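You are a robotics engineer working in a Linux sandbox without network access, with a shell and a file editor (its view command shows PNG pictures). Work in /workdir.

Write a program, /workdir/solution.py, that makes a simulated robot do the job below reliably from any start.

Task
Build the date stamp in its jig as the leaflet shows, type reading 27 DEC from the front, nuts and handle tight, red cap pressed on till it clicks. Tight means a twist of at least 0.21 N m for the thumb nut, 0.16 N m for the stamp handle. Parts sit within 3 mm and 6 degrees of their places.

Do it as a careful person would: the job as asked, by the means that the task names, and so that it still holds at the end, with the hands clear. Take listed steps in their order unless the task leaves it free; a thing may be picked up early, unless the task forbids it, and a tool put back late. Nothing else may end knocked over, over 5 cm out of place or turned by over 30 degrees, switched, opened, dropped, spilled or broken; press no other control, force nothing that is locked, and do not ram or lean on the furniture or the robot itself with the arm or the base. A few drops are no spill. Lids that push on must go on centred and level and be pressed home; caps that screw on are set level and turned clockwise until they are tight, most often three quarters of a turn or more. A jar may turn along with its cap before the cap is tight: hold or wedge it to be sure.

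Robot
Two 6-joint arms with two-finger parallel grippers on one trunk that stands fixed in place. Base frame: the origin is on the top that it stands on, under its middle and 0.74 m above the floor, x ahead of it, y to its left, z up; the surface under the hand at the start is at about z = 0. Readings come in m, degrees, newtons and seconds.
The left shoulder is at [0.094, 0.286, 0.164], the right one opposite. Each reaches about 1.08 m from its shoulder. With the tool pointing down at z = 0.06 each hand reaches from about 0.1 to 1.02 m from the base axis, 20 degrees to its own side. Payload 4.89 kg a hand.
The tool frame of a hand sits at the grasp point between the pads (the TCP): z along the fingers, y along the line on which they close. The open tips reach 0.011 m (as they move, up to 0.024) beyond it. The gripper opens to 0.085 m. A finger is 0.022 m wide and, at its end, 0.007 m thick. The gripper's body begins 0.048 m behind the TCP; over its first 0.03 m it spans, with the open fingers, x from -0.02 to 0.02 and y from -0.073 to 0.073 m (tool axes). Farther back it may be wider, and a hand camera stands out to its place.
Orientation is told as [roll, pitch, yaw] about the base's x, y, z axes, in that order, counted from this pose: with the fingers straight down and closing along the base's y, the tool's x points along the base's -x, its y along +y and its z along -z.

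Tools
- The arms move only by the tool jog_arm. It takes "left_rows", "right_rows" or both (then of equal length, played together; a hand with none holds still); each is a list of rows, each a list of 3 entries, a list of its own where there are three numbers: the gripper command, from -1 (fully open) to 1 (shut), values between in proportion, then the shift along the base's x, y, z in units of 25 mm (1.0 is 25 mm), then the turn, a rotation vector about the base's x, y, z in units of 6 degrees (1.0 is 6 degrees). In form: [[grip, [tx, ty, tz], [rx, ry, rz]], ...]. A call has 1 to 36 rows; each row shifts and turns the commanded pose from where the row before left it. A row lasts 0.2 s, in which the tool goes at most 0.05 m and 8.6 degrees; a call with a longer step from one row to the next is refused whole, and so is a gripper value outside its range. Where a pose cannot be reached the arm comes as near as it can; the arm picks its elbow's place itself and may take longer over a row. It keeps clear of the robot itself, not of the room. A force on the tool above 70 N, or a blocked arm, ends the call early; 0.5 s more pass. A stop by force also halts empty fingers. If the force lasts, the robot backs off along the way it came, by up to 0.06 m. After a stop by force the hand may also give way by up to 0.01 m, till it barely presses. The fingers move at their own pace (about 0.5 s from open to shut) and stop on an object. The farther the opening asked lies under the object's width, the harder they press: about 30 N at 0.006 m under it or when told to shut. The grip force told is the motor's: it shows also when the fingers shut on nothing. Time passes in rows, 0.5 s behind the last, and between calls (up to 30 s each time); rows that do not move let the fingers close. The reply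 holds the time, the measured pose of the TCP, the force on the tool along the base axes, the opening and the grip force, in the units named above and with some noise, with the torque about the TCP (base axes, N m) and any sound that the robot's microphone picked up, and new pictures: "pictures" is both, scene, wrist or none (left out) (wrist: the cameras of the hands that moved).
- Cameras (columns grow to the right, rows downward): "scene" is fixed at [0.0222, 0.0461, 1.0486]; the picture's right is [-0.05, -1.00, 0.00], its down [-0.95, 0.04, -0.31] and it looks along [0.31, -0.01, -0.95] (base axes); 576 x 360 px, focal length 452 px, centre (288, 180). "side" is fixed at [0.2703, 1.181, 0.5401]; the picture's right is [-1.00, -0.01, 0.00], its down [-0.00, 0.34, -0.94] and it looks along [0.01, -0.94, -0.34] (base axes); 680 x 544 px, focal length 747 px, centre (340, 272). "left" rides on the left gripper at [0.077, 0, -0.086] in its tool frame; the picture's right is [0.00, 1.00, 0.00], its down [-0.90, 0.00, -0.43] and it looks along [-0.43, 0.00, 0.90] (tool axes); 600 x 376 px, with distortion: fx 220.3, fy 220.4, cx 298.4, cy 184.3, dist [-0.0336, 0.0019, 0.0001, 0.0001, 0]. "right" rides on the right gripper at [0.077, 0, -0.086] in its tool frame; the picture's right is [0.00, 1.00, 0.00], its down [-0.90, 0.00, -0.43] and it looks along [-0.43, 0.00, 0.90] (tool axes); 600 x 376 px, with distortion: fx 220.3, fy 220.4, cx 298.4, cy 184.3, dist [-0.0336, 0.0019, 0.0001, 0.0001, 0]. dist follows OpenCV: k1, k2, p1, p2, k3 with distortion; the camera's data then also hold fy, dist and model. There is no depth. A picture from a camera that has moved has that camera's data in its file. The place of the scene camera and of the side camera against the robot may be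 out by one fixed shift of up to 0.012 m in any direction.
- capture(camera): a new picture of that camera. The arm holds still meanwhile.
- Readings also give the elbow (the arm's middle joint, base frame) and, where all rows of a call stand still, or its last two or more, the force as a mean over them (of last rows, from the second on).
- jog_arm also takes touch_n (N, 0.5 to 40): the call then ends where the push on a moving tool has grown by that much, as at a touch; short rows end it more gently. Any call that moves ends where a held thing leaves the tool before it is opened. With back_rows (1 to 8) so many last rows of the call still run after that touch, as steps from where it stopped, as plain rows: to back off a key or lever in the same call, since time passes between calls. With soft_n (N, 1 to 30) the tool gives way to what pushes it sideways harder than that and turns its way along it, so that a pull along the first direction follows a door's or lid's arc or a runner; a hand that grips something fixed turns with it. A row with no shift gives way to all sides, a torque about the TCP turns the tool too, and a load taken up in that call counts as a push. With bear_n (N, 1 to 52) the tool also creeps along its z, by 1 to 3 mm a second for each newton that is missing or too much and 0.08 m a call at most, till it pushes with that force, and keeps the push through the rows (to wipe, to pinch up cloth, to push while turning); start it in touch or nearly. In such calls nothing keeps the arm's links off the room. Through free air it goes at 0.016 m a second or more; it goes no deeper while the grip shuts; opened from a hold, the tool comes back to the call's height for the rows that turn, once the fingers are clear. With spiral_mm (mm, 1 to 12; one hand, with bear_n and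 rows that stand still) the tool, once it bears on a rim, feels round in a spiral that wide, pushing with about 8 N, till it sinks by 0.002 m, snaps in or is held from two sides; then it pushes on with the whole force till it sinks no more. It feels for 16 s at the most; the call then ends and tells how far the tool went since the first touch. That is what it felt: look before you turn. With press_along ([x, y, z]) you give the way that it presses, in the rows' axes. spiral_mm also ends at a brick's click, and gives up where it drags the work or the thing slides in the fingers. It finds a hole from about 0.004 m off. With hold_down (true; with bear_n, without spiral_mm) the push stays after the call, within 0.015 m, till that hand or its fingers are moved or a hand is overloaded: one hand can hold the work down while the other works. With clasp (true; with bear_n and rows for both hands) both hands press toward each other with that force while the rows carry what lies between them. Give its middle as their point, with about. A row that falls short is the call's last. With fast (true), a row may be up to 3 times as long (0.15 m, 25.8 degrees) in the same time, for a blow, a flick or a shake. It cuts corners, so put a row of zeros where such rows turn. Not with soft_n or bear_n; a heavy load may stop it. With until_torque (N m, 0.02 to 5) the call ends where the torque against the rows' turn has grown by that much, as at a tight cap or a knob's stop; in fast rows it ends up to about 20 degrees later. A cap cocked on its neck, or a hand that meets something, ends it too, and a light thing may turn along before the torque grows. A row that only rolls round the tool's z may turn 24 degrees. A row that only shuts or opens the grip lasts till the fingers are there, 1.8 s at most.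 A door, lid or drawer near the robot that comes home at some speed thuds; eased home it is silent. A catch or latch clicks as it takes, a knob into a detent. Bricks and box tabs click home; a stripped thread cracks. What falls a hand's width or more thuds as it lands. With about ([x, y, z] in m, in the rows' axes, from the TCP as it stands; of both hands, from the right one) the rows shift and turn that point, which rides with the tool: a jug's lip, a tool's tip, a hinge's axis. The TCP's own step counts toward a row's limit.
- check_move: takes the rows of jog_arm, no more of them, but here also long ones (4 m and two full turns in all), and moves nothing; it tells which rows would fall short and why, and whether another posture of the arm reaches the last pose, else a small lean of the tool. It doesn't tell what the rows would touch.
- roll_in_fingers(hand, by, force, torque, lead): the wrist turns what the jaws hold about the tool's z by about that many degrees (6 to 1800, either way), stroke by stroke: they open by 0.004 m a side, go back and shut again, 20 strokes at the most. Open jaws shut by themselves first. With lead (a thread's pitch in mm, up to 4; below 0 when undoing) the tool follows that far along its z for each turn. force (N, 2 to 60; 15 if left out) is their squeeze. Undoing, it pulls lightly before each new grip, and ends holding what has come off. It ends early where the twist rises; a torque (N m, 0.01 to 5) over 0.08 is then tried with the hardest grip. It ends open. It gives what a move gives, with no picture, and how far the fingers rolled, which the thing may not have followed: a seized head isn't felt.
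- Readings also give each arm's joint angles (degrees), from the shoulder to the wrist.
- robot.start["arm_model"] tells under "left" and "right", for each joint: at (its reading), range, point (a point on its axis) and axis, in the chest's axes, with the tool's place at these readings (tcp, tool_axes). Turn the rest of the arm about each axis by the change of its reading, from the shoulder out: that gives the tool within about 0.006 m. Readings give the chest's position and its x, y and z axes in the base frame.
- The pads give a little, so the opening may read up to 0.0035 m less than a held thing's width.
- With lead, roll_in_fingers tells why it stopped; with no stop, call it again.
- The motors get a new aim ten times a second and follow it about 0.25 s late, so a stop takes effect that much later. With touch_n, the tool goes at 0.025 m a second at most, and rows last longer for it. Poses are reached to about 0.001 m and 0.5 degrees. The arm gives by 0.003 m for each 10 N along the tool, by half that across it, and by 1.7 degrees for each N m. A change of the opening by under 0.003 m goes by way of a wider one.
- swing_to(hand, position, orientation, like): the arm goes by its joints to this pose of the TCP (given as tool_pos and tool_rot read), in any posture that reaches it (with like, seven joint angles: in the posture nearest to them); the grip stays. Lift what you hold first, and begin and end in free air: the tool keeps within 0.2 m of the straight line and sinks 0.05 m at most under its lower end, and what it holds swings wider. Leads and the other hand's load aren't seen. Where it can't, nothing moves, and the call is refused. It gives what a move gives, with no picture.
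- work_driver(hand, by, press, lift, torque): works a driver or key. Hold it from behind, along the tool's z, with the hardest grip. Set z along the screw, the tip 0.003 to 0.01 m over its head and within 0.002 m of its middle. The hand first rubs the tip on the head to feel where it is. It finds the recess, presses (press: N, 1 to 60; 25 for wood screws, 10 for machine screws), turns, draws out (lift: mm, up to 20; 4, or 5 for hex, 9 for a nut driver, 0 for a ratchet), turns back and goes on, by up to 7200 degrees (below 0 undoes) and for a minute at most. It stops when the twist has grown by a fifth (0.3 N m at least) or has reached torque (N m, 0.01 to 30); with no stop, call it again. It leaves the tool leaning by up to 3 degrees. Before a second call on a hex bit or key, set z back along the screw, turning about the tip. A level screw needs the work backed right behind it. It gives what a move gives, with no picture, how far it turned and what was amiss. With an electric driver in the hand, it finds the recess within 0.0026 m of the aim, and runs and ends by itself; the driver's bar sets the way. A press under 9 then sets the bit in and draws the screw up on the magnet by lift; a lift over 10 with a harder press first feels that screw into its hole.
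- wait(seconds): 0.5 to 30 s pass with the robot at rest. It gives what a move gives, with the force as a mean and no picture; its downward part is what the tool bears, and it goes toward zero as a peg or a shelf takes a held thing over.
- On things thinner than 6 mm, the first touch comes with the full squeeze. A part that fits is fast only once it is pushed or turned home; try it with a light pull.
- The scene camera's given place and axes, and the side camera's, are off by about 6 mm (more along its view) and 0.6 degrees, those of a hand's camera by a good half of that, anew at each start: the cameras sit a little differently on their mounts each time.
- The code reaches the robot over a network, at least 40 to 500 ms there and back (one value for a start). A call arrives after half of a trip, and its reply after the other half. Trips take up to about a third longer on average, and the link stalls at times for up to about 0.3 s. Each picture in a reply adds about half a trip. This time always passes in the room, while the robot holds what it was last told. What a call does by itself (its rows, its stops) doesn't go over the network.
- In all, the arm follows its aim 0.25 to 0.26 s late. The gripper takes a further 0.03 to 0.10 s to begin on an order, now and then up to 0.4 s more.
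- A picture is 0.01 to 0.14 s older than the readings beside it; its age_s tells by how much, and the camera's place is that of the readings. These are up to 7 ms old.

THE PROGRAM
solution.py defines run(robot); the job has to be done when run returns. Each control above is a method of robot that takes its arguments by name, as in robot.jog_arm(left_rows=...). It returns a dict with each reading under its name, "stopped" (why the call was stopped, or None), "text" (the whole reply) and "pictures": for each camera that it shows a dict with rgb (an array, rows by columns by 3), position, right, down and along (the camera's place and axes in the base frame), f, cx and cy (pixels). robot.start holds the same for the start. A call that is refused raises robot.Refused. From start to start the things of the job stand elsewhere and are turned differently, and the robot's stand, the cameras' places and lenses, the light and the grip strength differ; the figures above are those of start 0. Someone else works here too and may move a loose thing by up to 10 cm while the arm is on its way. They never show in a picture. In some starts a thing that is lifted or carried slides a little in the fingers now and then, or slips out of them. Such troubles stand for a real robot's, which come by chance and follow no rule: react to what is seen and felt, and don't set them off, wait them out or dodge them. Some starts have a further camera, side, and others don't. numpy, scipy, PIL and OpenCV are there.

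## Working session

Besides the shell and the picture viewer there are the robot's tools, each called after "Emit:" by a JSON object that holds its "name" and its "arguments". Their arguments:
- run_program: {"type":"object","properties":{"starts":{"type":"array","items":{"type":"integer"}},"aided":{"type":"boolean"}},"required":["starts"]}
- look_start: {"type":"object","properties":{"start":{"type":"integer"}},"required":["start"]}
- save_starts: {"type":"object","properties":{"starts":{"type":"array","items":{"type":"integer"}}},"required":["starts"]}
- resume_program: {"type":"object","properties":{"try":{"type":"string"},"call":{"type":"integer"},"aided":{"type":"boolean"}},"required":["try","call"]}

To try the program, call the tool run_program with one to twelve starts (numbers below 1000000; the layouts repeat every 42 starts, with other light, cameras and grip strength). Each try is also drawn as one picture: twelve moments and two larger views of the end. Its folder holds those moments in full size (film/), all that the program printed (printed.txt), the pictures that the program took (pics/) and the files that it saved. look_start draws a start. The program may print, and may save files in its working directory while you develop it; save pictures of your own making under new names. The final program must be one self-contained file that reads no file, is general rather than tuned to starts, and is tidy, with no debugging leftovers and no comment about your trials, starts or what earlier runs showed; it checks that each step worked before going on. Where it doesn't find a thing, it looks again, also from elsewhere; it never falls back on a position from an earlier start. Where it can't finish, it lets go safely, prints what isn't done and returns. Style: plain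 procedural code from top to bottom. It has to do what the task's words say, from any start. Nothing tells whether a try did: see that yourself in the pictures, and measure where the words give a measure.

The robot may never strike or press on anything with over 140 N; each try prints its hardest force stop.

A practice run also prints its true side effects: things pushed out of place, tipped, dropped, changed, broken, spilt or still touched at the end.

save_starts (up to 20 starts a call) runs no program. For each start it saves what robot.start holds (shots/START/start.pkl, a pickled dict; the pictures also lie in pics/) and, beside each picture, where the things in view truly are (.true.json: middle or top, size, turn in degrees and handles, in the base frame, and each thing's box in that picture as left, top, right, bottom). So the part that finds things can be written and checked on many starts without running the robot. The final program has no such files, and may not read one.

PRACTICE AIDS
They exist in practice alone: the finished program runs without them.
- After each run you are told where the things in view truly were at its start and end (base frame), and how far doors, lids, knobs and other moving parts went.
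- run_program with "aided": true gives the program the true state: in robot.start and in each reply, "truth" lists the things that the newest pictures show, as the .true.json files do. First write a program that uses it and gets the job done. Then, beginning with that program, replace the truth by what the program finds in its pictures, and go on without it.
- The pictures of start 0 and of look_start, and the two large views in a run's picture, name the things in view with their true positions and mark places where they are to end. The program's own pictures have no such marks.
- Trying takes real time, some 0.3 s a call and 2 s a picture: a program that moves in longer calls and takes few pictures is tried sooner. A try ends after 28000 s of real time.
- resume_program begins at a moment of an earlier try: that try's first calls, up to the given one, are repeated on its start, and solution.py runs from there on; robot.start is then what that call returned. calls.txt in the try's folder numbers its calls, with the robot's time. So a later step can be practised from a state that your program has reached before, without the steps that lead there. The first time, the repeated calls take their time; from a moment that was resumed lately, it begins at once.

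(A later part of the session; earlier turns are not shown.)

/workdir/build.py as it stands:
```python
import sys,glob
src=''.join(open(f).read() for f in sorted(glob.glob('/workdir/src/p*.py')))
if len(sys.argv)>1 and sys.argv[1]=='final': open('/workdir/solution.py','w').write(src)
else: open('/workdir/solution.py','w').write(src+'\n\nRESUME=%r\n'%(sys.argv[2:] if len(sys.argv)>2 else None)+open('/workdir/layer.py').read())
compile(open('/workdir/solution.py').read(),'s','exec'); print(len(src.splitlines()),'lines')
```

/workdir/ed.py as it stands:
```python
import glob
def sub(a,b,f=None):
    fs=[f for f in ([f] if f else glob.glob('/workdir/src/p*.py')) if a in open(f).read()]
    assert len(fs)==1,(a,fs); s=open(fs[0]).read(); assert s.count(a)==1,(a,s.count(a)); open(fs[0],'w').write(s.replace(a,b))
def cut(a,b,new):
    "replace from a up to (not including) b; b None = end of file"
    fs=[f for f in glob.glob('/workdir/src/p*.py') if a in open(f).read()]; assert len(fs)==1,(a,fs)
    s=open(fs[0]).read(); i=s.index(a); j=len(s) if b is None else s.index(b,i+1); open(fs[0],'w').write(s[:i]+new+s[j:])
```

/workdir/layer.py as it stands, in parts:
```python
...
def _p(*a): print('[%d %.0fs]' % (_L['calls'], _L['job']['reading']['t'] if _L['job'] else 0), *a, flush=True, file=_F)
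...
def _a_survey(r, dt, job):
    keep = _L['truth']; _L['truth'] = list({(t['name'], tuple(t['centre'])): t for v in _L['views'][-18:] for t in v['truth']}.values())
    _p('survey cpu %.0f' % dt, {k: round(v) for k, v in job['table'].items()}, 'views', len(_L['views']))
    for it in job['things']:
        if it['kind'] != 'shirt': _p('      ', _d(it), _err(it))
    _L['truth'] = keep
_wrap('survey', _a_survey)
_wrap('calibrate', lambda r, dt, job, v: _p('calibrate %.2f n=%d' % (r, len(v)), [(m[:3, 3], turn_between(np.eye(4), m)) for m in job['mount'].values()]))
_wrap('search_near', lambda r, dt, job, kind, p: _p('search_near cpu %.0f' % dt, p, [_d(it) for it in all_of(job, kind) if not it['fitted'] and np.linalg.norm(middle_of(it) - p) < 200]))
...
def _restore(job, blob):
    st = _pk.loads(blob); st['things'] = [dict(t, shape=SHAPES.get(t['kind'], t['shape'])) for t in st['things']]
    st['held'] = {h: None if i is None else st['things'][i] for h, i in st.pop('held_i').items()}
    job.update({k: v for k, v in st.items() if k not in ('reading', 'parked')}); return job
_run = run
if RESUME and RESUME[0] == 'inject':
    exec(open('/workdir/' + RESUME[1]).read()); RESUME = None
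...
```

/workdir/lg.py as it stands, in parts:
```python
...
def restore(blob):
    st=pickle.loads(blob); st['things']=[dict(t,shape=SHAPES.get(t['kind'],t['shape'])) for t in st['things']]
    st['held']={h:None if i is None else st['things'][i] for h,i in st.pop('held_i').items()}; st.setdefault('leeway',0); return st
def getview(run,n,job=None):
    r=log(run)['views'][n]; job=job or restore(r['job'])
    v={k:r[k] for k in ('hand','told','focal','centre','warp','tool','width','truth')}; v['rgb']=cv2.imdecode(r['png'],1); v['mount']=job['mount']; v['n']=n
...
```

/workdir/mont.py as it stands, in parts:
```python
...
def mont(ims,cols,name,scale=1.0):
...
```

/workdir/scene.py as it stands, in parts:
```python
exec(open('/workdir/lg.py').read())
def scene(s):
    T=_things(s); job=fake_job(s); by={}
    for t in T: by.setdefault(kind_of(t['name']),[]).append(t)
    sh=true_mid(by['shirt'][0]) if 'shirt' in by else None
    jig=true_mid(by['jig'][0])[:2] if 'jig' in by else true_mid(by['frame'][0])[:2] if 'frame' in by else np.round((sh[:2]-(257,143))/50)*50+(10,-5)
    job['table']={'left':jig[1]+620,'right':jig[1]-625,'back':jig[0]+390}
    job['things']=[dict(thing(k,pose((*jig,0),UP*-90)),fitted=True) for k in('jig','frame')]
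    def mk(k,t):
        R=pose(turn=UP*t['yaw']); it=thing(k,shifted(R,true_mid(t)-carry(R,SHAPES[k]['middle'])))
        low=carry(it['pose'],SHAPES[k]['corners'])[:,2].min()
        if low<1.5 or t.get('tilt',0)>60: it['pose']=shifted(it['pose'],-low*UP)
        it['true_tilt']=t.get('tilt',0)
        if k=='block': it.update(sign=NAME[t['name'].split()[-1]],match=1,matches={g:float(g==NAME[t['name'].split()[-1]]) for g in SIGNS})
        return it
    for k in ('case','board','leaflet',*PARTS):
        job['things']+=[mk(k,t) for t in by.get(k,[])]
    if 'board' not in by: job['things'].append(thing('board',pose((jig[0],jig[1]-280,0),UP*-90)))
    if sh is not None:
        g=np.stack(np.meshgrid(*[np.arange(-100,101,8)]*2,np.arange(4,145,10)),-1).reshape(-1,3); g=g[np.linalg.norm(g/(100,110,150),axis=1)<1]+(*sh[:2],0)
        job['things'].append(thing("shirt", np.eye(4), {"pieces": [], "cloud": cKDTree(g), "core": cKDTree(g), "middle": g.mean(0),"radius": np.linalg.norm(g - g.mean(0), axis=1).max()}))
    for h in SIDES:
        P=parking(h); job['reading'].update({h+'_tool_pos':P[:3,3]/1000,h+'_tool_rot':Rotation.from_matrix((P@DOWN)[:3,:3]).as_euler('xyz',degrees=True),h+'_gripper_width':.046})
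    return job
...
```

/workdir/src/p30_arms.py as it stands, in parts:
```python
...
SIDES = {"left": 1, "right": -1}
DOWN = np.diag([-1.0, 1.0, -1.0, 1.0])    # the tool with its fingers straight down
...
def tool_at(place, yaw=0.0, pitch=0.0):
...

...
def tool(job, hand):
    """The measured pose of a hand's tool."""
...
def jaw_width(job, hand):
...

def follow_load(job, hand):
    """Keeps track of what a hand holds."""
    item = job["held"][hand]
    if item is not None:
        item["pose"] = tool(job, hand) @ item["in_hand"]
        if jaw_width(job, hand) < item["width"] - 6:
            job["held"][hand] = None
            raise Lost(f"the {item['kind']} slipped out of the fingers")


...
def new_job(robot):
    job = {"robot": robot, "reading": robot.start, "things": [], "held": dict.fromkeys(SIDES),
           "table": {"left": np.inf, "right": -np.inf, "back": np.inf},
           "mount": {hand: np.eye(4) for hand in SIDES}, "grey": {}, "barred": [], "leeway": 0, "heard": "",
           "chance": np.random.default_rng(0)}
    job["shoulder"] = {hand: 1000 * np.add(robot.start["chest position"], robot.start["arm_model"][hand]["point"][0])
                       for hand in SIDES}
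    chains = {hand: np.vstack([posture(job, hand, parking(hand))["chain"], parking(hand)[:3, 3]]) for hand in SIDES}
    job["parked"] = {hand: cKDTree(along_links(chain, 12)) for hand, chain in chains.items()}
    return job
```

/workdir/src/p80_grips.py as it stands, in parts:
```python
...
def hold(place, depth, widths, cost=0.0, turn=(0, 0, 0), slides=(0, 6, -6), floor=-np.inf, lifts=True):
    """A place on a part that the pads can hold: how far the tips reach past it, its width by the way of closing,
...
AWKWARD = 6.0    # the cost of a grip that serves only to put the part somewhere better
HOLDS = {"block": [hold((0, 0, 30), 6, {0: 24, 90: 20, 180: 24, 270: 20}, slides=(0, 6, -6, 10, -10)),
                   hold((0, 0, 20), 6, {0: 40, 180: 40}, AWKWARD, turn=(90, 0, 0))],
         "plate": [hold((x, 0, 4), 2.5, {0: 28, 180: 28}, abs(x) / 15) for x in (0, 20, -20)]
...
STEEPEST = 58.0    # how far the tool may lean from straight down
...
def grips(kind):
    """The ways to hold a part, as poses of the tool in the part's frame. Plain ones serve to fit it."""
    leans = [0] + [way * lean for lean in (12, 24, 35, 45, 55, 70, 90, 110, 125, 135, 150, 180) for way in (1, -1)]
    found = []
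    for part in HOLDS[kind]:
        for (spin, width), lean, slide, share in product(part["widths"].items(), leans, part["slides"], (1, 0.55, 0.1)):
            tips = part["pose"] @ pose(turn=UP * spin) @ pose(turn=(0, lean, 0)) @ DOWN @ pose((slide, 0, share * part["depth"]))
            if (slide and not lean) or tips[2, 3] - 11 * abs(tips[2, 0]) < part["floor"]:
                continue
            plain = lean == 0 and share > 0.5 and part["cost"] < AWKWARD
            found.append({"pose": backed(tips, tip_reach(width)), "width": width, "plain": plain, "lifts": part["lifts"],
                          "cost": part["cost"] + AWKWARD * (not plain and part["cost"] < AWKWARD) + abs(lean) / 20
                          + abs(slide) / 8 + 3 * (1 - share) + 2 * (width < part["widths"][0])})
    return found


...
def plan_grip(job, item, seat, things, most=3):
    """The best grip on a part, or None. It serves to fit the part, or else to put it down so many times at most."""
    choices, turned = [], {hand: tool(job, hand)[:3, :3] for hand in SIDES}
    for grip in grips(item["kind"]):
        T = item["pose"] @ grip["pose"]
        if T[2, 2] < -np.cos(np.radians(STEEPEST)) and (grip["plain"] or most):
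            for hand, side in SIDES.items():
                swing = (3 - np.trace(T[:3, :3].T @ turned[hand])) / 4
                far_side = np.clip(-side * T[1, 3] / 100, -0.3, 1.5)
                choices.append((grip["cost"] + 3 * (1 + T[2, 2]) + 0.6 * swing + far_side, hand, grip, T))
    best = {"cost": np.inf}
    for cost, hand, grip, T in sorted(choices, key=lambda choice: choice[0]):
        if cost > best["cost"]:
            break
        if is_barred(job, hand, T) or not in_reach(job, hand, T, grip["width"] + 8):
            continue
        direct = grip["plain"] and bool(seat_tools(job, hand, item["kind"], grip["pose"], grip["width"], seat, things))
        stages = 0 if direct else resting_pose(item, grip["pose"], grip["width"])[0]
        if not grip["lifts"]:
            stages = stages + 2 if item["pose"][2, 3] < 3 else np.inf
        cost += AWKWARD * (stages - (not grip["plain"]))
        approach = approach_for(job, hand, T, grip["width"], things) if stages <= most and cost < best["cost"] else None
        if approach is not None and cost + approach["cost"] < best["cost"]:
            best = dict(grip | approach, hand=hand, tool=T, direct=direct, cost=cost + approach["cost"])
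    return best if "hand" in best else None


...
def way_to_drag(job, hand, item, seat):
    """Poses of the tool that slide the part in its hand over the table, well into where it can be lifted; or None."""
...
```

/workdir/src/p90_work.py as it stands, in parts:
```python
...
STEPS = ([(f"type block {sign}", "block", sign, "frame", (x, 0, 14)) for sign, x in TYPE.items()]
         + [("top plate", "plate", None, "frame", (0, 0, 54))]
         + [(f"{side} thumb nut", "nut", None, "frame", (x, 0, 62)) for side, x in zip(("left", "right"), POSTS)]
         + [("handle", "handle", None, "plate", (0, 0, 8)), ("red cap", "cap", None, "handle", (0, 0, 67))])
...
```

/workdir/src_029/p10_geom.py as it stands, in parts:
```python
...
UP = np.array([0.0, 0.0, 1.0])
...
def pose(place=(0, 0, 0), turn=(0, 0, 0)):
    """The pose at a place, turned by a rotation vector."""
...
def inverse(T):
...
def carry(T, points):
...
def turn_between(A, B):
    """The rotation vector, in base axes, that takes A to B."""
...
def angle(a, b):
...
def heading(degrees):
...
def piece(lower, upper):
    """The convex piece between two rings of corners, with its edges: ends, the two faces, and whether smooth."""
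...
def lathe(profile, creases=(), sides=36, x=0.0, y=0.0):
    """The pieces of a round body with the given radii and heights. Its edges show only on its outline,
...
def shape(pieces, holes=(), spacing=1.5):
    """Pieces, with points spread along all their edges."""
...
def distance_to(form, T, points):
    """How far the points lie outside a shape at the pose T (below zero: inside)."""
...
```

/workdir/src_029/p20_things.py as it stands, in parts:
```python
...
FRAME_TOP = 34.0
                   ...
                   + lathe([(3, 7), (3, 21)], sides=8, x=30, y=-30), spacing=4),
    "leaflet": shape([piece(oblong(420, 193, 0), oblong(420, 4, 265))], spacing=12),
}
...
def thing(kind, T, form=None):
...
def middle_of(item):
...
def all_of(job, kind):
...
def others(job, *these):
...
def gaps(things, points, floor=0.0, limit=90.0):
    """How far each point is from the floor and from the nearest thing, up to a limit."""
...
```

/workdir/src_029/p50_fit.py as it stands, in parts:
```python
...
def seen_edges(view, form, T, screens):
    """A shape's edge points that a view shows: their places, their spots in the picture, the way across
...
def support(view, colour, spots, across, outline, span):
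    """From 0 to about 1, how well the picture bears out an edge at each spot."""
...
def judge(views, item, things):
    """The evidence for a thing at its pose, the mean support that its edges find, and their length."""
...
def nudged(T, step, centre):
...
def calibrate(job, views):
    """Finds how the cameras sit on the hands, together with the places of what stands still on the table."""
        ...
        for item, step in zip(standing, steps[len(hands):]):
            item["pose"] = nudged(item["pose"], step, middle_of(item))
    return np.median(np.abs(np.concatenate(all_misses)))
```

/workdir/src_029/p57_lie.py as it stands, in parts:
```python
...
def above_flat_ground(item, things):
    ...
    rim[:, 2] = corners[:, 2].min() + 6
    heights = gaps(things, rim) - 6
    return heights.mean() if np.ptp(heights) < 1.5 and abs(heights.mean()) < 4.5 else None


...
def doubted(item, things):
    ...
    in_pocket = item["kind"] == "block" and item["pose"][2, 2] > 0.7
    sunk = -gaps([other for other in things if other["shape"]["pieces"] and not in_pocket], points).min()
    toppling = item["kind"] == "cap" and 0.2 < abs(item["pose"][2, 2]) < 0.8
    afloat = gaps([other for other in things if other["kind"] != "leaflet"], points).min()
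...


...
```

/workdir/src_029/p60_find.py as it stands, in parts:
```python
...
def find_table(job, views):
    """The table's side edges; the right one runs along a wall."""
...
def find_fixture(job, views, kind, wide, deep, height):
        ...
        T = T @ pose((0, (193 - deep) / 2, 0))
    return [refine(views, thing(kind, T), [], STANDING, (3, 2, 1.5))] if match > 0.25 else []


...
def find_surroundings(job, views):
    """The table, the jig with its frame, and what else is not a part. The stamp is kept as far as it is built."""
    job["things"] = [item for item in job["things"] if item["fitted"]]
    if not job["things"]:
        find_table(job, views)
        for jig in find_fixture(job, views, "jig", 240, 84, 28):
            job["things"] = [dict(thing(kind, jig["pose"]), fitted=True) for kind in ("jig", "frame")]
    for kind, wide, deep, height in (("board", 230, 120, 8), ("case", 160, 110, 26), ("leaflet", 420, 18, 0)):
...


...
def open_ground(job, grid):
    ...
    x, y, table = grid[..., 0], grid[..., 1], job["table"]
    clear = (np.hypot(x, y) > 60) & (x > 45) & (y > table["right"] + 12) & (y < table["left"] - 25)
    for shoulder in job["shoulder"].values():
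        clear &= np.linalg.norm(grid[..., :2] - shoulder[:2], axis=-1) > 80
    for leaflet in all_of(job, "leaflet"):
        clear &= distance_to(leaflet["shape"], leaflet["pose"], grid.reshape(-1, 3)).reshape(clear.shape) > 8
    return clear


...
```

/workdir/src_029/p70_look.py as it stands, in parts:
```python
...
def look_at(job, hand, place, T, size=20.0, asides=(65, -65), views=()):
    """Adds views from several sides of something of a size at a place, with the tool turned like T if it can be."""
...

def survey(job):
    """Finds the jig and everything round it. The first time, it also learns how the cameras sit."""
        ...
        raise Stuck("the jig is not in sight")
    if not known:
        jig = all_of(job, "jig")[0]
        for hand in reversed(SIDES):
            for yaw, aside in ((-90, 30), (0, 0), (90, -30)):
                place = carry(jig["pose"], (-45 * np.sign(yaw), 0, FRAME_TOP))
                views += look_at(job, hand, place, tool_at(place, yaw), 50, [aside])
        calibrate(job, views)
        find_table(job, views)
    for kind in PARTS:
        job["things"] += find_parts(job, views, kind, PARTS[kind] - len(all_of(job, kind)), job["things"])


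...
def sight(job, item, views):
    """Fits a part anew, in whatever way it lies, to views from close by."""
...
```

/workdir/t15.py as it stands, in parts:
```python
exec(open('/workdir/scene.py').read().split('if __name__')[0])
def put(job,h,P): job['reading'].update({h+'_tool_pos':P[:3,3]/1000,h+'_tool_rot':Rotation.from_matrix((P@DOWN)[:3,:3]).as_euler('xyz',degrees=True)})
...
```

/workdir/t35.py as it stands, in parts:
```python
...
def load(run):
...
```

```bash
cd /workdir && cat > t37.py <<'E'
exec(open('/workdir/lg.py').read())
run=sys.argv[1]; ims=[]
for n in map(int,sys.argv[2:]):
    job,v=getview(run,n); it=all_of(job,'plate')
    if not it: it=[dict(thing('plate',pose((167,-393,0),UP*-13)))]
    it=it[0]; c=np.clip(v['rgb']*1.2,0,255).astype(np.uint8)
    pl,sp,ac,le,ou=seen_edges(v,it['shape'],it['pose'],[]); s=support(v,'steel',sp,ac,ou,1.3)
    for (x,y),q in zip(sp,s): cv2.circle(c,(int(round(x)),int(round(y))),1,(0,255,0) if q>0.5 else (255,0,0),-1)
    cv2.putText(c,'%d %s %.2f'%(n,v['hand'],judge([v],it,others(job,it))['support']),(5,20),0,0.6,(255,255,0),2); ims.append(c)
mont(ims,3,'a.png')
E
python3 t37.py 029_start162 66 67 68 69 70 71; cat mont.py
```

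```text
import sys,pickle,glob,numpy as np,cv2
def mont(ims,cols,name,scale=1.0):
    ims=[cv2.resize(i,None,fx=scale,fy=scale,interpolation=cv2.INTER_CUBIC if scale>1 else cv2.INTER_AREA) if scale!=1 else i for i in ims]
    Hh=max(i.shape[0] for i in ims); W=max(i.shape[1] for i in ims)
    rows=(len(ims)+cols-1)//cols
    out=np.zeros((rows*Hh,cols*W,3),np.uint8)
    for k,i in enumerate(ims):
        if i.ndim==2: i=np.dstack([i]*3)
        out[k//cols*Hh:k//cols*Hh+i.shape[0],k%cols*W:k%cols*W+i.shape[1]]=i
    cv2.imwrite('/workdir/v/'+name,out[:,:,::-1])
def load(run):
    return pickle.load(open(sorted(glob.glob(f'/workdir/runs/{run}*/shots.pkl'))[0],'rb'))
def proj(pic,P):
    P=np.atleast_2d(P)-pic['position']
    z=P@pic['along']; x=P@pic['right']/z; y=P@pic['down']/z
    if 'dist' in pic:
        r2=x*x+y*y; k=1+pic['dist'][0]*r2+pic['dist'][1]*r2*r2; x=x*k;y=y*k
    return np.stack([pic['f']*x+pic['cx'],pic.get('fy',pic['f'])*y+pic['cy']],1)
def crop(pic,P,w=50,h=50,k=4,gain=1.3):
    u,v=proj(pic,P)[0]
    c=cv2.getRectSubPix(pic['rgb'],(2*w,2*h),(float(round(u))-.5,float(round(v))-.5))
    c=np.clip(c*gain,0,255).astype(np.uint8)
    return cv2.resize(c[::-1,::-1],None,fx=k,fy=k,interpolation=cv2.INTER_CUBIC)
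```

View /workdir/v/a.png

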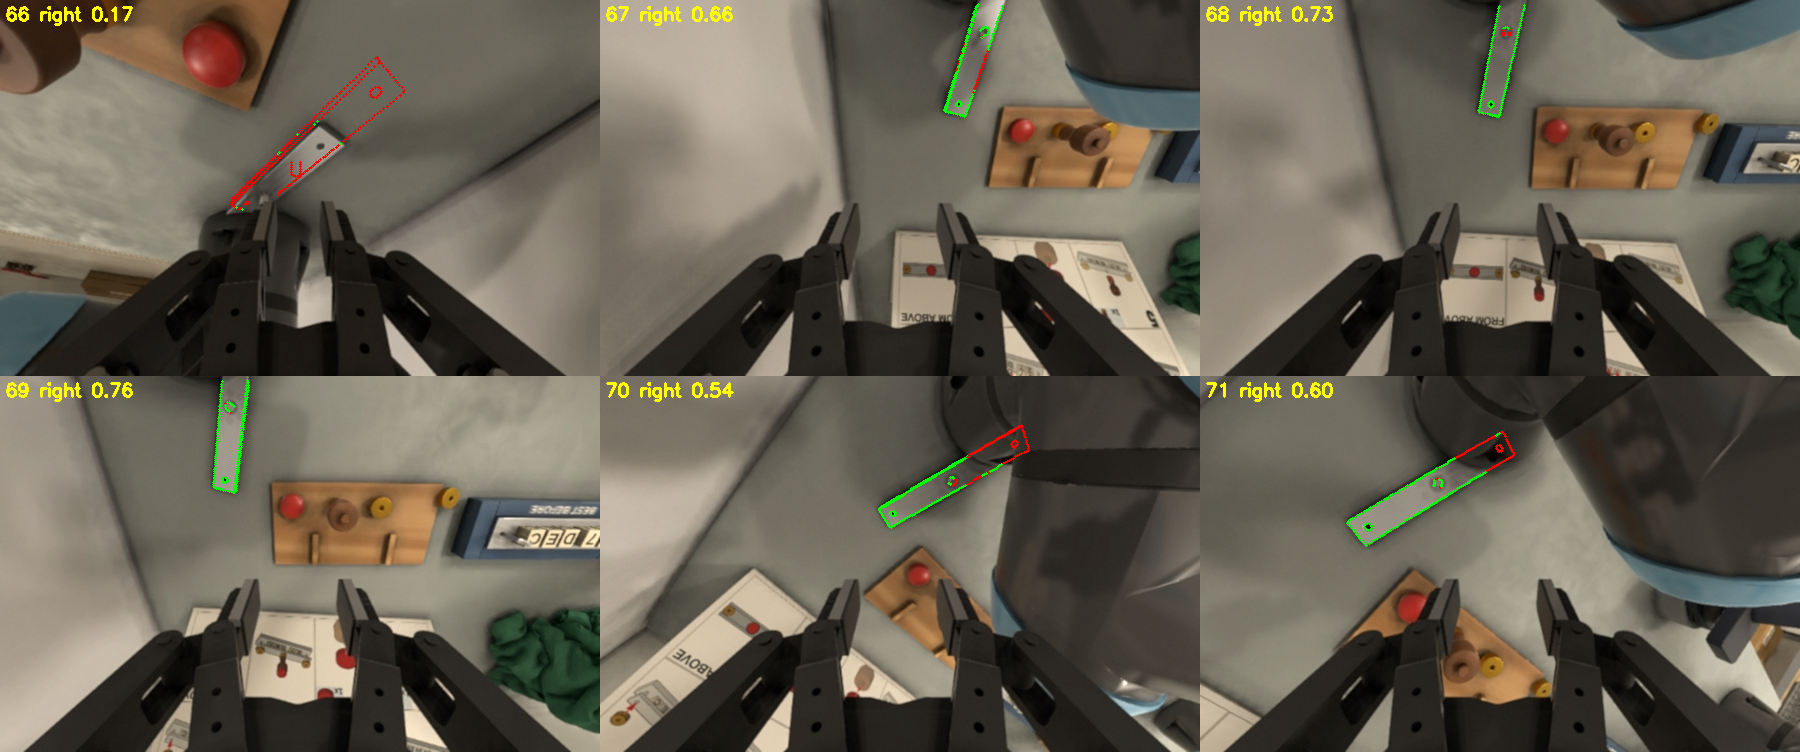

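```bash
cd /workdir && cat > e1.py <<'E'
from ed import *
sub('''    "leaflet": shape([piece(''','''    "foot": shape(lathe([(76, 0), (76, 10), (62, 45), (62, 230)], sides=16), spacing=10),
    "leaflet": shape([piece(''')
sub('''    chains = {hand: np.vstack(''','''    job["things"] = [dict(thing("foot", pose(shoulder * (1, 1, 0))), fitted=True) for shoulder in job["shoulder"].values()]
    chains = {hand: np.vstack(''')
sub('"reading": robot.start, "things": [], "held"','"reading": robot.start, "held"')
sub('''    if not job["things"]:
        find_table(job, views)
        for jig in find_fixture(job, views, "jig", 240, 84, 28):
            job["things"] = [dict(''','''    if not all_of(job, "jig"):
        find_table(job, views)
        for jig in find_fixture(job, views, "jig", 240, 84, 28):
            job["things"] += [dict(''')
sub('''    clear = (np.hypot(x, y) > 60) & (x > 45) & (y > table["right"] + 12) & (y < table["left"] - 25)
    for shoulder in job["shoulder"].values():
        clear &= np.linalg.norm(grid[..., :2] - shoulder[:2], axis=-1) > 80
    for leaflet in all_of(job, "leaflet"):
        clear &= distance_to(leaflet["shape"], leaflet["pose"], grid.reshape(-1, 3)).reshape(clear.shape) > 8
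''','''    clear = (np.hypot(x, y) > 60) & (x > 45) & (y > table["right"] + 12) & (y < table["left"] - 25)
    for item in all_of(job, "leaflet") + all_of(job, "foot"):
        clear &= distance_to(item["shape"], item["pose"], grid.reshape(-1, 3)).reshape(clear.shape) > 8
''')
sub('''    sunk = -gaps([other for other in things if other["shape"]["pieces"] and not in_pocket], points).min()
''','''    sunk = -gaps([other for other in things if other["kind"] not in ("shirt", "foot") and not in_pocket], points).min()
''')
sub('''    heights = gaps(things, rim) - 6
''','''    heights = gaps([other for other in things if other["kind"] != "foot"], rim) - 6
''')
sub('''    choices, turned = [], {hand: tool(job, hand)[:3, :3] for hand in SIDES}
    for grip in grips(item["kind"]):
        T = item["pose"] @ grip["pose"]
        if T[2, 2] < -np.cos(np.radians(STEEPEST)) and (grip["plain"] or most):
''','''    choices, turned = [], {hand: tool(job, hand)[:3, :3] for hand in SIDES}
    under_foot = gaps(all_of(job, "foot"), carry(item["pose"], item["shape"]["points"]), -np.inf).min() < -8
    for grip in grips(item["kind"]):
        T = item["pose"] @ grip["pose"]
        if T[2, 2] < -np.cos(np.radians(STEEPEST)) and (grip["plain"] or most) and not (under_foot and grip["lifts"]):
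''')
E
python3 e1.py
python3 - <<'E'
s=open('/workdir/lg.py').read()
s=s.replace("st.setdefault('leeway',0); return st","st.setdefault('leeway',0)\n    if not all_of(st,'foot'): st['things']+=[dict(thing('foot', pose(s * (1, 1, 0))), fitted=True) for s in st['shoulder'].values()]\n    return st")
open('/workdir/lg.py','w').write(s)
s=open('/workdir/layer.py').read()
s=s.replace("if k not in ('reading', 'parked')}); return job","if k not in ('reading', 'parked')})\n    if not all_of(job,'foot'): job['things']+=[dict(thing('foot', pose(s * (1, 1, 0))), fitted=True) for s in job['shoulder'].values()]\n    return job")
s=s.replace("if it['kind'] != 'shirt': _p(","if it['kind'] not in ('shirt', 'foot'): _p(")
open('/workdir/layer.py','w').write(s)
s=open('/workdir/scene.py').read()
s=s.replace("job['things']=[dict(thing(k,pose((*jig","job['things']+=[dict(thing(k,pose((*jig"); open('/workdir/scene.py','w').write(s)
E
cat > t37.py <<'E'
exec(open('/workdir/lg.py').read())
run=sys.argv[1]; ims=[]
for n in map(int,sys.argv[2:]):
    job,v=getview(run,n); it=all_of(job,'plate')
    if not it: it=[dict(thing('plate',pose((167,-393,0),UP*-13)))]
    it=it[0]; c=np.clip(v['rgb']*1.8,0,255).astype(np.uint8)
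    pl,sp,ac,le,ou=seen_edges(v,it['shape'],it['pose'],all_of(job,'foot')); s=support(v,'steel',sp,ac,ou,1.3)
    for (x,y),q in zip(sp,s): cv2.circle(c,(int(round(x)),int(round(y))),1,(0,255,0) if q>0.5 else (255,0,0),-1)
    for f in all_of(job,'foot'):
        for x,y in seen_edges(v,f['shape'],f['pose'],[])[1]: cv2.circle(c,(int(round(x)),int(round(y))),1,(255,0,255),-1)
    cv2.putText(c,'%d %s %.2f'%(n,v['hand'],judge([v],it,others(job,it))['support']),(5,20),0,0.6,(255,255,0),2); ims.append(c)
mont(ims,3,'a.png')
E
python3 t37.py 029_start162 66 70 71 73 79 80
```

```text
(no output)
```

View /workdir/v/a.png

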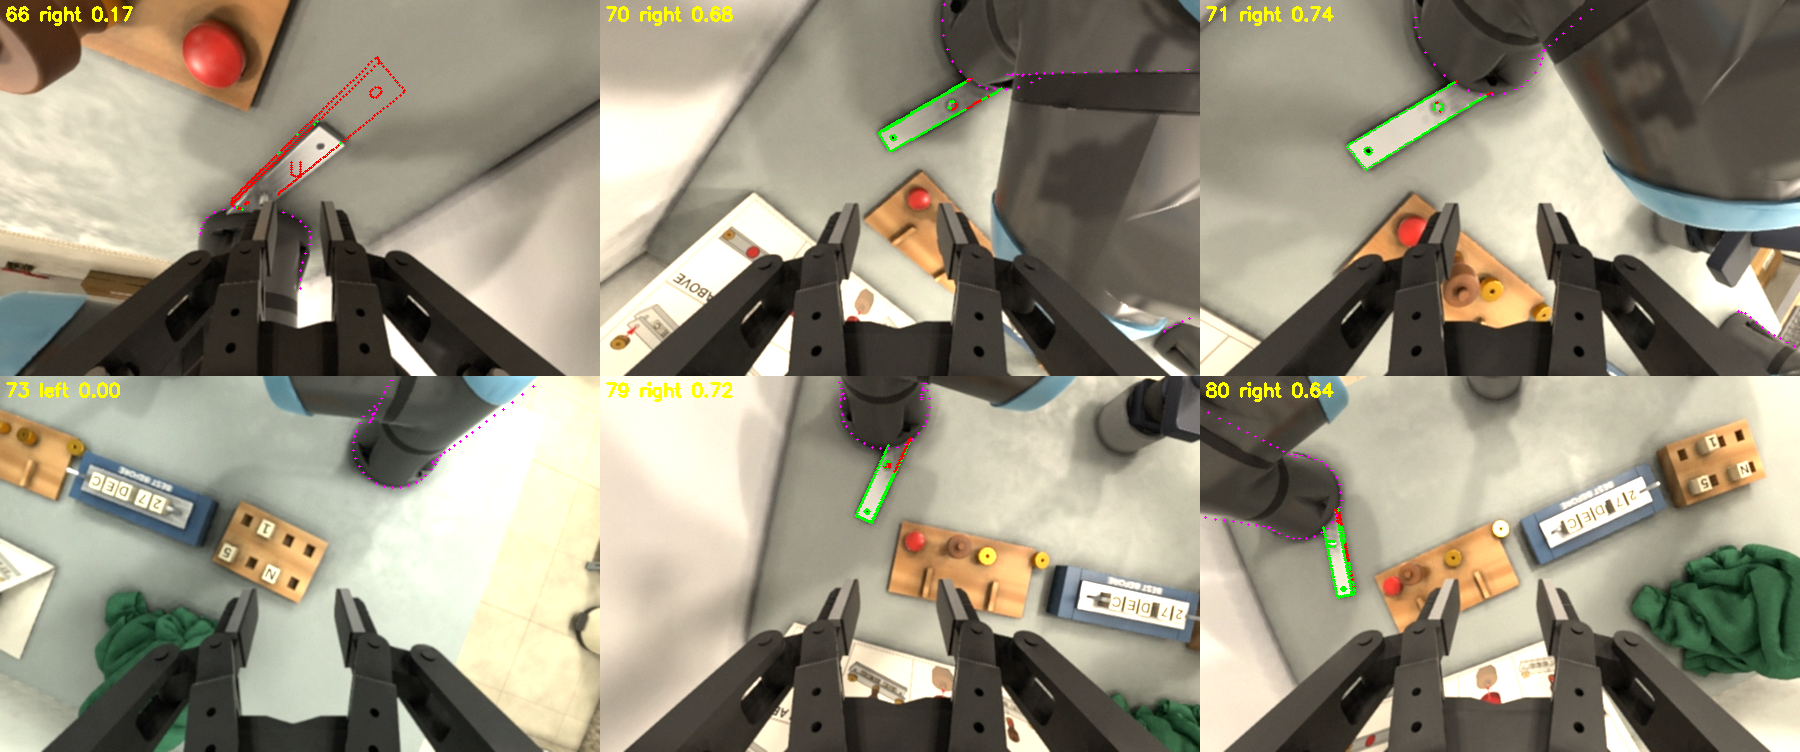

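```bash
cd /workdir && cat > t38.py <<'E'
exec(open('/workdir/lg.py').read())
run='029_start162'
job,v=getview(run,71); V=[getview(run,k,job)[1] for k in (70,71)]
it=all_of(job,'plate')[0]; sight(job,it,V); print(middle_of(it),it['support'])
seat=dict(zip(("name", "kind", "sign", "on", "place"), STEPS[5])); seat['base']=all_of(job,'frame')[0]
print(job['table'])
for lee in (0,8):
  job['leeway']=lee; job['barred']=[]
  for k in range(4):
    t0=time.time(); r=plan_grip(job,it,seat,others(job,it))
    if not r: print(None); break
    T=r['tool']; print(lee,r['hand'],r['lifts'],r['width'],r['opening'],'%.1f'%r['cost'],'lean %.0f'%angle(T[:3,2],-UP),r['pose'][:3,3],T[:3,3],'%.1f'%(time.time()-t0))
    job['barred'].append((r['hand'],T))
    h=r['hand']; keep=dict(job['reading']); job['reading'].update({h+'_tool_pos':T[:3,3]/1000,h+'_tool_rot':Rotation.from_matrix((T@DOWN)[:3,:3]).as_euler('xyz',degrees=True)})
    it.update(in_hand=inverse(r['pose']),width=r['width']); t0=time.time(); P=way_to_drag(job,h,it,seat)
    print('   drag',P and (P[-1][:3,3],turn_between(T,P[-1])),'%.1f'%(time.time()-t0)); job['reading']=keep
E
python3 t38.py
```

```text
[ 167.4 -392.8   10.5] 0.7243487267879793
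{'left': 660.0, 'right': -585.0, 'back': np.float64(682.2285517803429)}
0 right False 28 44 29.4 lean 24 [-73.6   0.   26.7] [ 239.  -409.5   26.7] 1.1
   drag (array([ 299. , -409.5,   26.7]), array([-0.,  0., 15.])) 0.8
None
8 right True 28 46 17.2 lean 35 [-28.5   0.   26.6] [ 195.1 -399.2   26.6] 0.7
   drag (array([ 255.1, -399.2,   26.6]), array([ 0.,  0., 15.])) 0.7
8 right False 28 44 22.1 lean 24 [-73.6   0.   26.7] [ 239.  -409.5   26.7] 0.8
   drag (array([ 295.4, -389. ,   26.7]), array([0., 0., 0.])) 0.7
8 right False 28 44 22.4 lean 24 [-73.6   0.   26.7] [ 239.  -409.5   26.7] 0.8
   drag (array([ 299. , -409.5,   26.7]), array([-0.,  0., 15.])) 0.8
8 right False 28 44 26.1 lean 24 [-89.6   0.   26.7] [ 254.6 -413.1   26.7] 0.8
   drag (array([ 311. , -392.6,   26.7]), array([0., 0., 0.])) 0.8
```

```bash
cd /workdir && cat > e1.py <<'E'
from ed import *
sub('''    under_foot = gaps(all_of(job, "foot"), carry(item["pose"], item["shape"]["points"]), -np.inf).min() < -8
''','''    under_foot = gaps(all_of(job, "foot"), carry(item["pose"], item["shape"]["points"]) + 80 * UP).min() < 6
''')
sub('''                   hold((0, 0, 20), 6, {0: 40, 180: 40}, AWKWARD, turn=(90, 0, 0))],''','''                   hold((0, 0, 20), 6, {0: 40, 180: 40}, AWKWARD, turn=(90, 0, 0)),
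                   hold((0, 0, 30), 6, {spin + skew: width for spin, width in ((0, 29.4), (90, 27), (180, 29.4), (270, 27))
                                        for skew in (20, -20)}, 2 * AWKWARD)],''')
sub('''2 * (width < part["widths"][0])''','''2 * (width < max(part["widths"].values()))''')
E
python3 e1.py; python3 t38.py; grep -n '"width"\]' src/p*.py | grep -v 'job\["width"\]\|view\["width"\]'
```

```text
[ 167.4 -392.8   10.5] 0.7243487267879793
{'left': 660.0, 'right': -585.0, 'back': np.float64(682.2285517803429)}
0 right False 28 44 29.4 lean 24 [-73.6   0.   26.7] [ 239.  -409.5   26.7] 0.8
   drag (array([ 329. , -409.5,   26.7]), array([-0.,  0., 15.])) 3.6
None
8 right False 28 44 22.1 lean 24 [-73.6   0.   26.7] [ 239.  -409.5   26.7] 0.4
   drag (array([ 329. , -409.5,   26.7]), array([ 0.,  0., 15.])) 7.0
8 right False 28 44 22.4 lean 24 [-73.6   0.   26.7] [ 239.  -409.5   26.7] 0.4
   drag (array([ 329. , -409.5,   26.7]), array([-0.,  0., 15.])) 5.1
8 right False 28 44 26.1 lean 24 [-89.6   0.   26.7] [ 254.6 -413.1   26.7] 0.5
   drag (array([ 339.2, -382.3,   26.7]), array([0., 0., 0.])) 2.6
8 right False 28 44 26.4 lean 24 [-89.6   0.   26.7] [ 254.6 -413.1   26.7] 0.4
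   drag (array([ 344.6, -413.1,   26.7]), array([-0.,  0., 35.])) 14.4
src/p30_arms.py:185:        if jaw_width(job, hand) < item["width"] - 6:
src/p80_grips.py:116:        if is_barred(job, hand, T) or not in_reach(job, hand, T, grip["width"] + 8):
src/p80_grips.py:118:        direct = grip["plain"] and bool(seat_tools(job, hand, item["kind"], grip["pose"], grip["width"], seat, things))
src/p80_grips.py:119:        stages = 0 if direct else resting_pose(item, grip["pose"], grip["width"])[0]
src/p80_grips.py:123:        approach = approach_for(job, hand, T, grip["width"], things) if stages <= most and cost < best["cost"] else None
src/p80_grips.py:132:    stages, P = resting_pose(dict(item, pose=item["found"]), item["grip"], item["width"])
src/p80_grips.py:144:                    and room(job, hand, [shifted(T, 12 * UP), shifted(T, 45 * UP), backed(T, 50)], item["width"] + 12, things) > 11
src/p80_grips.py:157:        if (all(in_reach(job, hand, T, item["width"]) and gaps(things, carry(T, rim), -np.inf).min() > least
src/p80_grips.py:159:                and room(job, hand, poses + [backed(poses[-1], 50)], item["width"] + 8, things) > 1.5
src/p90_work.py:23:    set_jaws(job, hand, item["width"] + 10)
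src/p90_work.py:29:    if not -4 < jaw_width(job, hand) - item["width"] < 2.5:
src/p90_work.py:90:    item.update(width=plan["width"], grip=plan["pose"], found=item["pose"], slid=0.0)
src/p90_work.py:123:    set_jaws(job, hand, item["width"] + 8)
src/p90_work.py:156:    tools = seat_tools(job, hand, item["kind"], inverse(item["in_hand"]), item["width"], seat, others(job, item))
src/p90_work.py:164:    tools = seat_tools(job, hand, item["kind"], inverse(item["in_hand"]), item["width"], seat, others(job, item))
src/p90_work.py:191:    while turn < 300 and room(job, hand, [T @ pose(turn=UP * way * (turn + 12))], item["width"] + 12, things) > 2.5:
src/p90_work.py:213:        set_jaws(job, hand, item["width"] + 10)
src/p90_work.py:216:        squeeze(job, hand, item, item["width"] + 10)
```

```bash
cd /workdir && cat > e1.py <<'E'
from ed import *
sub('''def follow_load(job, hand):''','''def too_narrow(job, hand, item):
    """Whether the jaws stand too close to hold a part, even if it has turned square between them."""
    return jaw_width(job, hand) < 0.75 * item["width"] - 2


def follow_load(job, hand):''')
sub('''        if jaw_width(job, hand) < item["width"] - 6:''','''        if too_narrow(job, hand, item):''')
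sub('''    if not -4 < jaw_width(job, hand) - item["width"] < 2.5:''','''    if too_narrow(job, hand, item) or jaw_width(job, hand) > item["width"] + 2.5:''')
E
python3 e1.py; cat > t39.py <<'E'
exec(open('/workdir/scene.py').read().split("if __name__")[0])
job=scene(26); kind=sys.argv[1]; job['leeway']=8
job['things']=[t for t in job['things'] if t['kind'] in ('jig','frame','foot')]
seat=dict(zip(("name", "kind", "sign", "on", "place"), STEPS[0 if kind=='block' else 6])); seat['base']=all_of(job,'frame')[0]
for r in (100,106,112,118,124,130,140):
    o='%d '%r
    for a in (-80,-40,0,40):
        for yaw in (0,22,45,67) if kind=='block' else (0,):
            it=thing(kind,pose((60,420,0)+r*heading(a),UP*(a+yaw))); p=plan_grip(job,it,seat,job['things'])
            o+='  -- ' if p is None else ' %s%02d%s'%(p['hand'][0],angle(p['tool'][:3,2],-UP),'s' if p['width'] in (27,29.4) else ' ')
        o+='|'
    print(o,flush=True)
E
python3 t39.py block & python3 t39.py nut > v/b.txt; wait; cat v/b.txt
```

```text
100   --   --   --   -- |  --   --   --   -- |  --   --   --   -- |  --   --   --   -- |
106  l35  l35s  --  l35s| l35  l35s  --  l35s| l35  l35s  --  l35s| l35  l35s  --  l35s|
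112  l35  l35  l55s l35 | l35  l35  l45s l35 | l35  l35  l45s l35 | l35  l35  l55s l35 |
118  l35  l35  l35  l35 | l35  l35  l35  l35 | l35  l35  l35  l35 | l35  l35  l35  l35 |
124  l35  l35  l35  l35 | l35  l35  l55  l35 | l35  l35  l55  l35 | l35  l35  l35  l35 |
130  l24  l24  l55  l24 | l35  l24  l55  l35 | l35  l24  l55  l35 | l35  l24  l35  l35 |
140  l24  l24  l45  l24 | l24  l24  l45  l24 | l24  l24  l45  l24 | l24  l24  l45  l24 |
100   -- |  -- |  -- |  -- |
106  l55 | l55 | l55 | l55 |
112  l35 | l35 | l35 | l35 |
118  l35 | l35 | l35 | l35 |
124  l35 | l35 | l35 | l35 |
130  l35 | l35 | l35 | l35 |
140  l35 | l35 | l35 | l35 |
```

```bash
cd /workdir && cat > e1.py <<'E'
from ed import *
sub('''    if not known:
        jig = all_of(job, "jig")[0]
        for hand in reversed(SIDES):
            for yaw, aside in ((-90, 30), (0, 0), (90, -30)):
                place = carry(jig["pose"], (-45 * np.sign(yaw), 0, FRAME_TOP))
                views += look_at(job, hand, place, tool_at(place, yaw), 50, [aside])
        calibrate(job, views)
        find_table(job, views)
''','''    if not known:
        views += learn_mounts(job, views)
        find_table(job, views)
''')
sub('''def survey(job):''','''def learn_mounts(job, views):
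    """Looks at the frame from close by, and calibrates from one guess after another till it fits all those views."""
    frame, close = all_of(job, "frame")[0], []
    for hand in reversed(SIDES):
        for yaw, aside in ((-90, 30), (0, 0), (90, -30)):
            place = carry(frame["pose"], (-45 * np.sign(yaw), 0, FRAME_TOP))
            close += look_at(job, hand, place, tool_at(place, yaw), 50, [aside])
    for stray in (0, 4, 4, 4, 0):
        job["mount"].update({hand: pose(stray * job["chance"].normal(size=3)) for hand in SIDES})
        calibrate(job, views + close)
        if all(judge([view], frame, others(job, frame))["support"] > 0.6 for view in close):
            break
    return close


def survey(job):''')
sub('''            item["pose"] = nudged(item["pose"], step, middle_of(item))
    return np.median(np.abs(np.concatenate(all_misses)))
''','''            item["pose"] = nudged(item["pose"], step, middle_of(item))
''')
s=open('/workdir/layer.py').read()
s=s.replace("_p('calibrate %.2f n=%d' % (r, len(v)),","_p('calibrate %s n=%d' % (np.round([100 * judge([x], all_of(job, 'frame')[0], [])['support'] for x in v[12:]]), len(v)),")
open('/workdir/layer.py','w').write(s)
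E
python3 e1.py; cat > t40.py <<'E'
exec(open('/workdir/t35.py').read().split("if __name__")[0])
_b=best_oblong
def best_oblong(*a):
    r=_b(*a); global o; o+=' %.2f'%r[0]; return r
for pat in sys.argv[1:]:
  for run in sorted(os.path.basename(p) for p in glob.glob('/workdir/runs/'+pat+'*')):
    try: job,V,truth=load(run)
    except Exception as e: continue
    o=run
    for h in SIDES: job['mount'][h]=np.eye(4)
    job['things']=all_of(job,'foot'); job['table']={"left": np.inf, "right": -np.inf, "back": np.inf}; find_surroundings(job,V[:12])
    print(o,{k:round(v) for k,v in job['table'].items()},[np.round(g) for g in job['grey'].values()],flush=True)
E
python3 t40.py 025 019 020 > v/a.txt & python3 t40.py 026 029 > v/b.txt; wait; cat v/a.txt v/b.txt
```

```text
025_start133 0.37 0.66 0.55 0.60 {'left': 657, 'right': -582, 'back': 704} [array([106., 107.,  97.], dtype=float32), array([88., 90., 82.], dtype=float32)]
025_start135 0.39 0.54 0.59 0.45 {'left': 663, 'right': -594, 'back': 772} [array([95., 99., 93.], dtype=float32), array([99., 95., 86.], dtype=float32)]
025_start136 0.42 0.63 0.62 0.57 {'left': 609, 'right': -639, 'back': 713} [array([103., 113., 115.], dtype=float32), array([106., 112., 112.], dtype=float32)]
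025_start137 0.40 0.70 0.60 0.62 {'left': 612, 'right': -633, 'back': 704} [array([ 97., 101.,  96.], dtype=float32), array([102., 108., 105.], dtype=float32)]
025_start138 0.37 0.51 0.57 0.49 {'left': 609, 'right': -627, 'back': 651} [array([112., 109.,  99.], dtype=float32), array([120., 117., 103.], dtype=float32)]
025_start139 0.41 0.70 0.57 0.55 {'left': 564, 'right': -678, 'back': 716} [array([118., 118., 109.], dtype=float32), array([117., 113., 101.], dtype=float32)]
025_start141 0.38 0.53 0.59 0.54 {'left': 660, 'right': -585, 'back': 713} [array([91., 91., 83.], dtype=float32), array([ 95., 100.,  95.], dtype=float32)]
025_start142 0.39 0.67 0.57 0.57 {'left': 558, 'right': -681, 'back': 705} [array([106., 112., 105.], dtype=float32), array([101., 107., 103.], dtype=float32)]
019_start44 0.32 0.60 0.53 0.52 {'left': 564, 'right': -687, 'back': 611} [array([124., 130., 115.], dtype=float32), array([117., 118., 104.], dtype=float32)]
019_start50 0.41 0.66 0.63 0.59 {'left': 663, 'right': -579, 'back': 756} [array([ 94., 103., 103.], dtype=float32), array([103., 109., 112.], dtype=float32)]
019_start69 0.33 0.64 0.54 0.58 {'left': 558, 'right': -672, 'back': 653} [array([120., 124., 114.], dtype=float32), array([127., 131., 122.], dtype=float32)]
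019_start70 0.36 0.64 0.56 0.64 {'left': 552, 'right': -687, 'back': 588} [array([90., 93., 92.], dtype=float32), array([92., 96., 95.], dtype=float32)]
019_start71 0.38 0.61 0.55 0.60 {'left': 561, 'right': -684, 'back': 658} [array([109., 110., 105.], dtype=float32), array([142., 147., 143.], dtype=float32)]
019_start77 0.39 0.71 0.59 0.58 {'left': 567, 'right': -684, 'back': 755} [array([108., 106., 102.], dtype=float32), array([116., 116., 110.], dtype=float32)]
019_start79 0.35 0.56 0.58 0.62 {'left': 654, 'right': -582, 'back': 605} [array([85., 84., 80.], dtype=float32), array([87., 90., 89.], dtype=float32)]
019_start80 0.32 0.63 0.54 0.60 {'left': 609, 'right': -630, 'back': 604} [array([116., 120., 115.], dtype=float32), array([107., 110., 106.], dtype=float32)]
020_start112 0.33 0.59 0.57 0.61 {'left': 552, 'right': -675, 'back': 591} [array([116., 122., 127.], dtype=float32), array([ 98., 102., 106.], dtype=float32)]
020_start115 0.39 0.62 0.60 0.59 {'left': 612, 'right': -639, 'back': 709} [array([95., 95., 84.], dtype=float32), array([115., 116., 106.], dtype=float32)]
020_start117 0.41 0.69 0.60 0.62 {'left': 651, 'right': -582, 'back': 670} [array([94., 99., 94.], dtype=float32), array([119., 126., 116.], dtype=float32)]
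020_start121 0.33 0.53 0.53 0.59 {'left': 651, 'right': -582, 'back': 605} [array([81., 82., 72.], dtype=float32), array([96., 91., 80.], dtype=float32)]
020_start122 0.32 0.62 0.55 0.61 {'left': 603, 'right': -633, 'back': 611} [array([ 98., 106., 106.], dtype=float32), array([138., 147., 148.], dtype=float32)]
020_start86 0.34 0.66 0.55 0.61 {'left': 558, 'right': -681, 'back': 610} [array([105., 106.,  99.], dtype=float32), array([96., 96., 91.], dtype=float32)]
020_start92 0.39 0.72 0.61 0.60 {'left': 666, 'right': -585, 'back': 758} [array([103., 110., 113.], dtype=float32), array([122., 125., 125.], dtype=float32)]
020_start98 0.35 0.62 0.57 0.52 {'left': 660, 'right': -588, 'back': 712} [array([93., 97., 91.], dtype=float32), array([91., 95., 89.], dtype=float32)]
026_start143 0.40 0.61 0.61 0.59 {'left': 606, 'right': -624, 'back': 713} [array([101., 106., 104.], dtype=float32), array([97., 98., 93.], dtype=float32)]
026_start144 0.41 0.70 0.61 0.61 {'left': 612, 'right': -633, 'back': 741} [array([103., 107., 102.], dtype=float32), array([92., 95., 90.], dtype=float32)]
026_start145 0.43 0.72 0.58 0.59 {'left': 648, 'right': -582, 'back': 739} [array([130., 135., 126.], dtype=float32), array([130., 136., 135.], dtype=float32)]
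026_start147 0.42 0.71 0.58 0.58 {'left': 609, 'right': -636, 'back': 757} [array([93., 95., 84.], dtype=float32), array([106., 109., 101.], dtype=float32)]
026_start148 0.36 0.47 0.56 0.59 {'left': 513, 'right': -729, 'back': 634} [array([124., 134., 141.], dtype=float32), array([123., 129., 128.], dtype=float32)]
026_start149 0.33 0.57 0.52 0.47 {'left': 558, 'right': -696, 'back': 654} [array([124., 121., 110.], dtype=float32), array([121., 119., 108.], dtype=float32)]
026_start150 0.39 0.63 0.59 0.64 {'left': 549, 'right': -675, 'back': 708} [array([84., 90., 94.], dtype=float32), array([108., 113., 116.], dtype=float32)]
026_start151 0.36 0.63 0.58 0.60 {'left': 660, 'right': -585, 'back': 691} [array([ 99., 100.,  93.], dtype=float32), array([85., 85., 79.], dtype=float32)]
029_start154 0.34 0.62 0.55 0.64 {'left': 561, 'right': -681, 'back': 590} [array([137., 142., 143.], dtype=float32), array([118., 124., 126.], dtype=float32)]
029_start158 0.38 0.50 0.59 0.60 {'left': 660, 'right': -582, 'back': 668} [array([ 85.,  95., 101.], dtype=float32), array([ 95., 101.,  99.], dtype=float32)]
029_start160 0.38 0.67 0.55 0.64 {'left': 507, 'right': -726, 'back': 643} [array([143., 153., 155.], dtype=float32), array([133., 141., 142.], dtype=float32)]
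029_start162 0.34 0.64 0.58 0.53 {'left': 660, 'right': -582, 'back': 682} [array([ 99., 104.,  95.], dtype=float32), array([110., 107.,  95.], dtype=float32)]
029_start165 0.32 0.60 0.57 0.57 {'left': 606, 'right': -630, 'back': 655} [array([114., 124., 123.], dtype=float32), array([113., 120., 118.], dtype=float32)]
029_start166 0.36 0.60 0.60 0.63 {'left': 603, 'right': -636, 'back': 653} [array([116., 122., 117.], dtype=float32), array([91., 95., 92.], dtype=float32)]
029_start167 0.30 0.57 0.58 0.58 {'left': 564, 'right': -690, 'back': 636} [array([106., 113., 110.], dtype=float32), array([114., 116., 111.], dtype=float32)]
029_start198 0.41 0.70 0.62 0.56 {'left': 555, 'right': -681, 'back': 716} [array([105., 110., 113.], dtype=float32), array([125., 133., 135.], dtype=float32)]
```

```bash
cd /workdir && sed -i 's/if match > 0.25 else \[\]/if match > 0.16 else []/' src/p60_find.py && python3 build.py
```

```text
1906 lines
```

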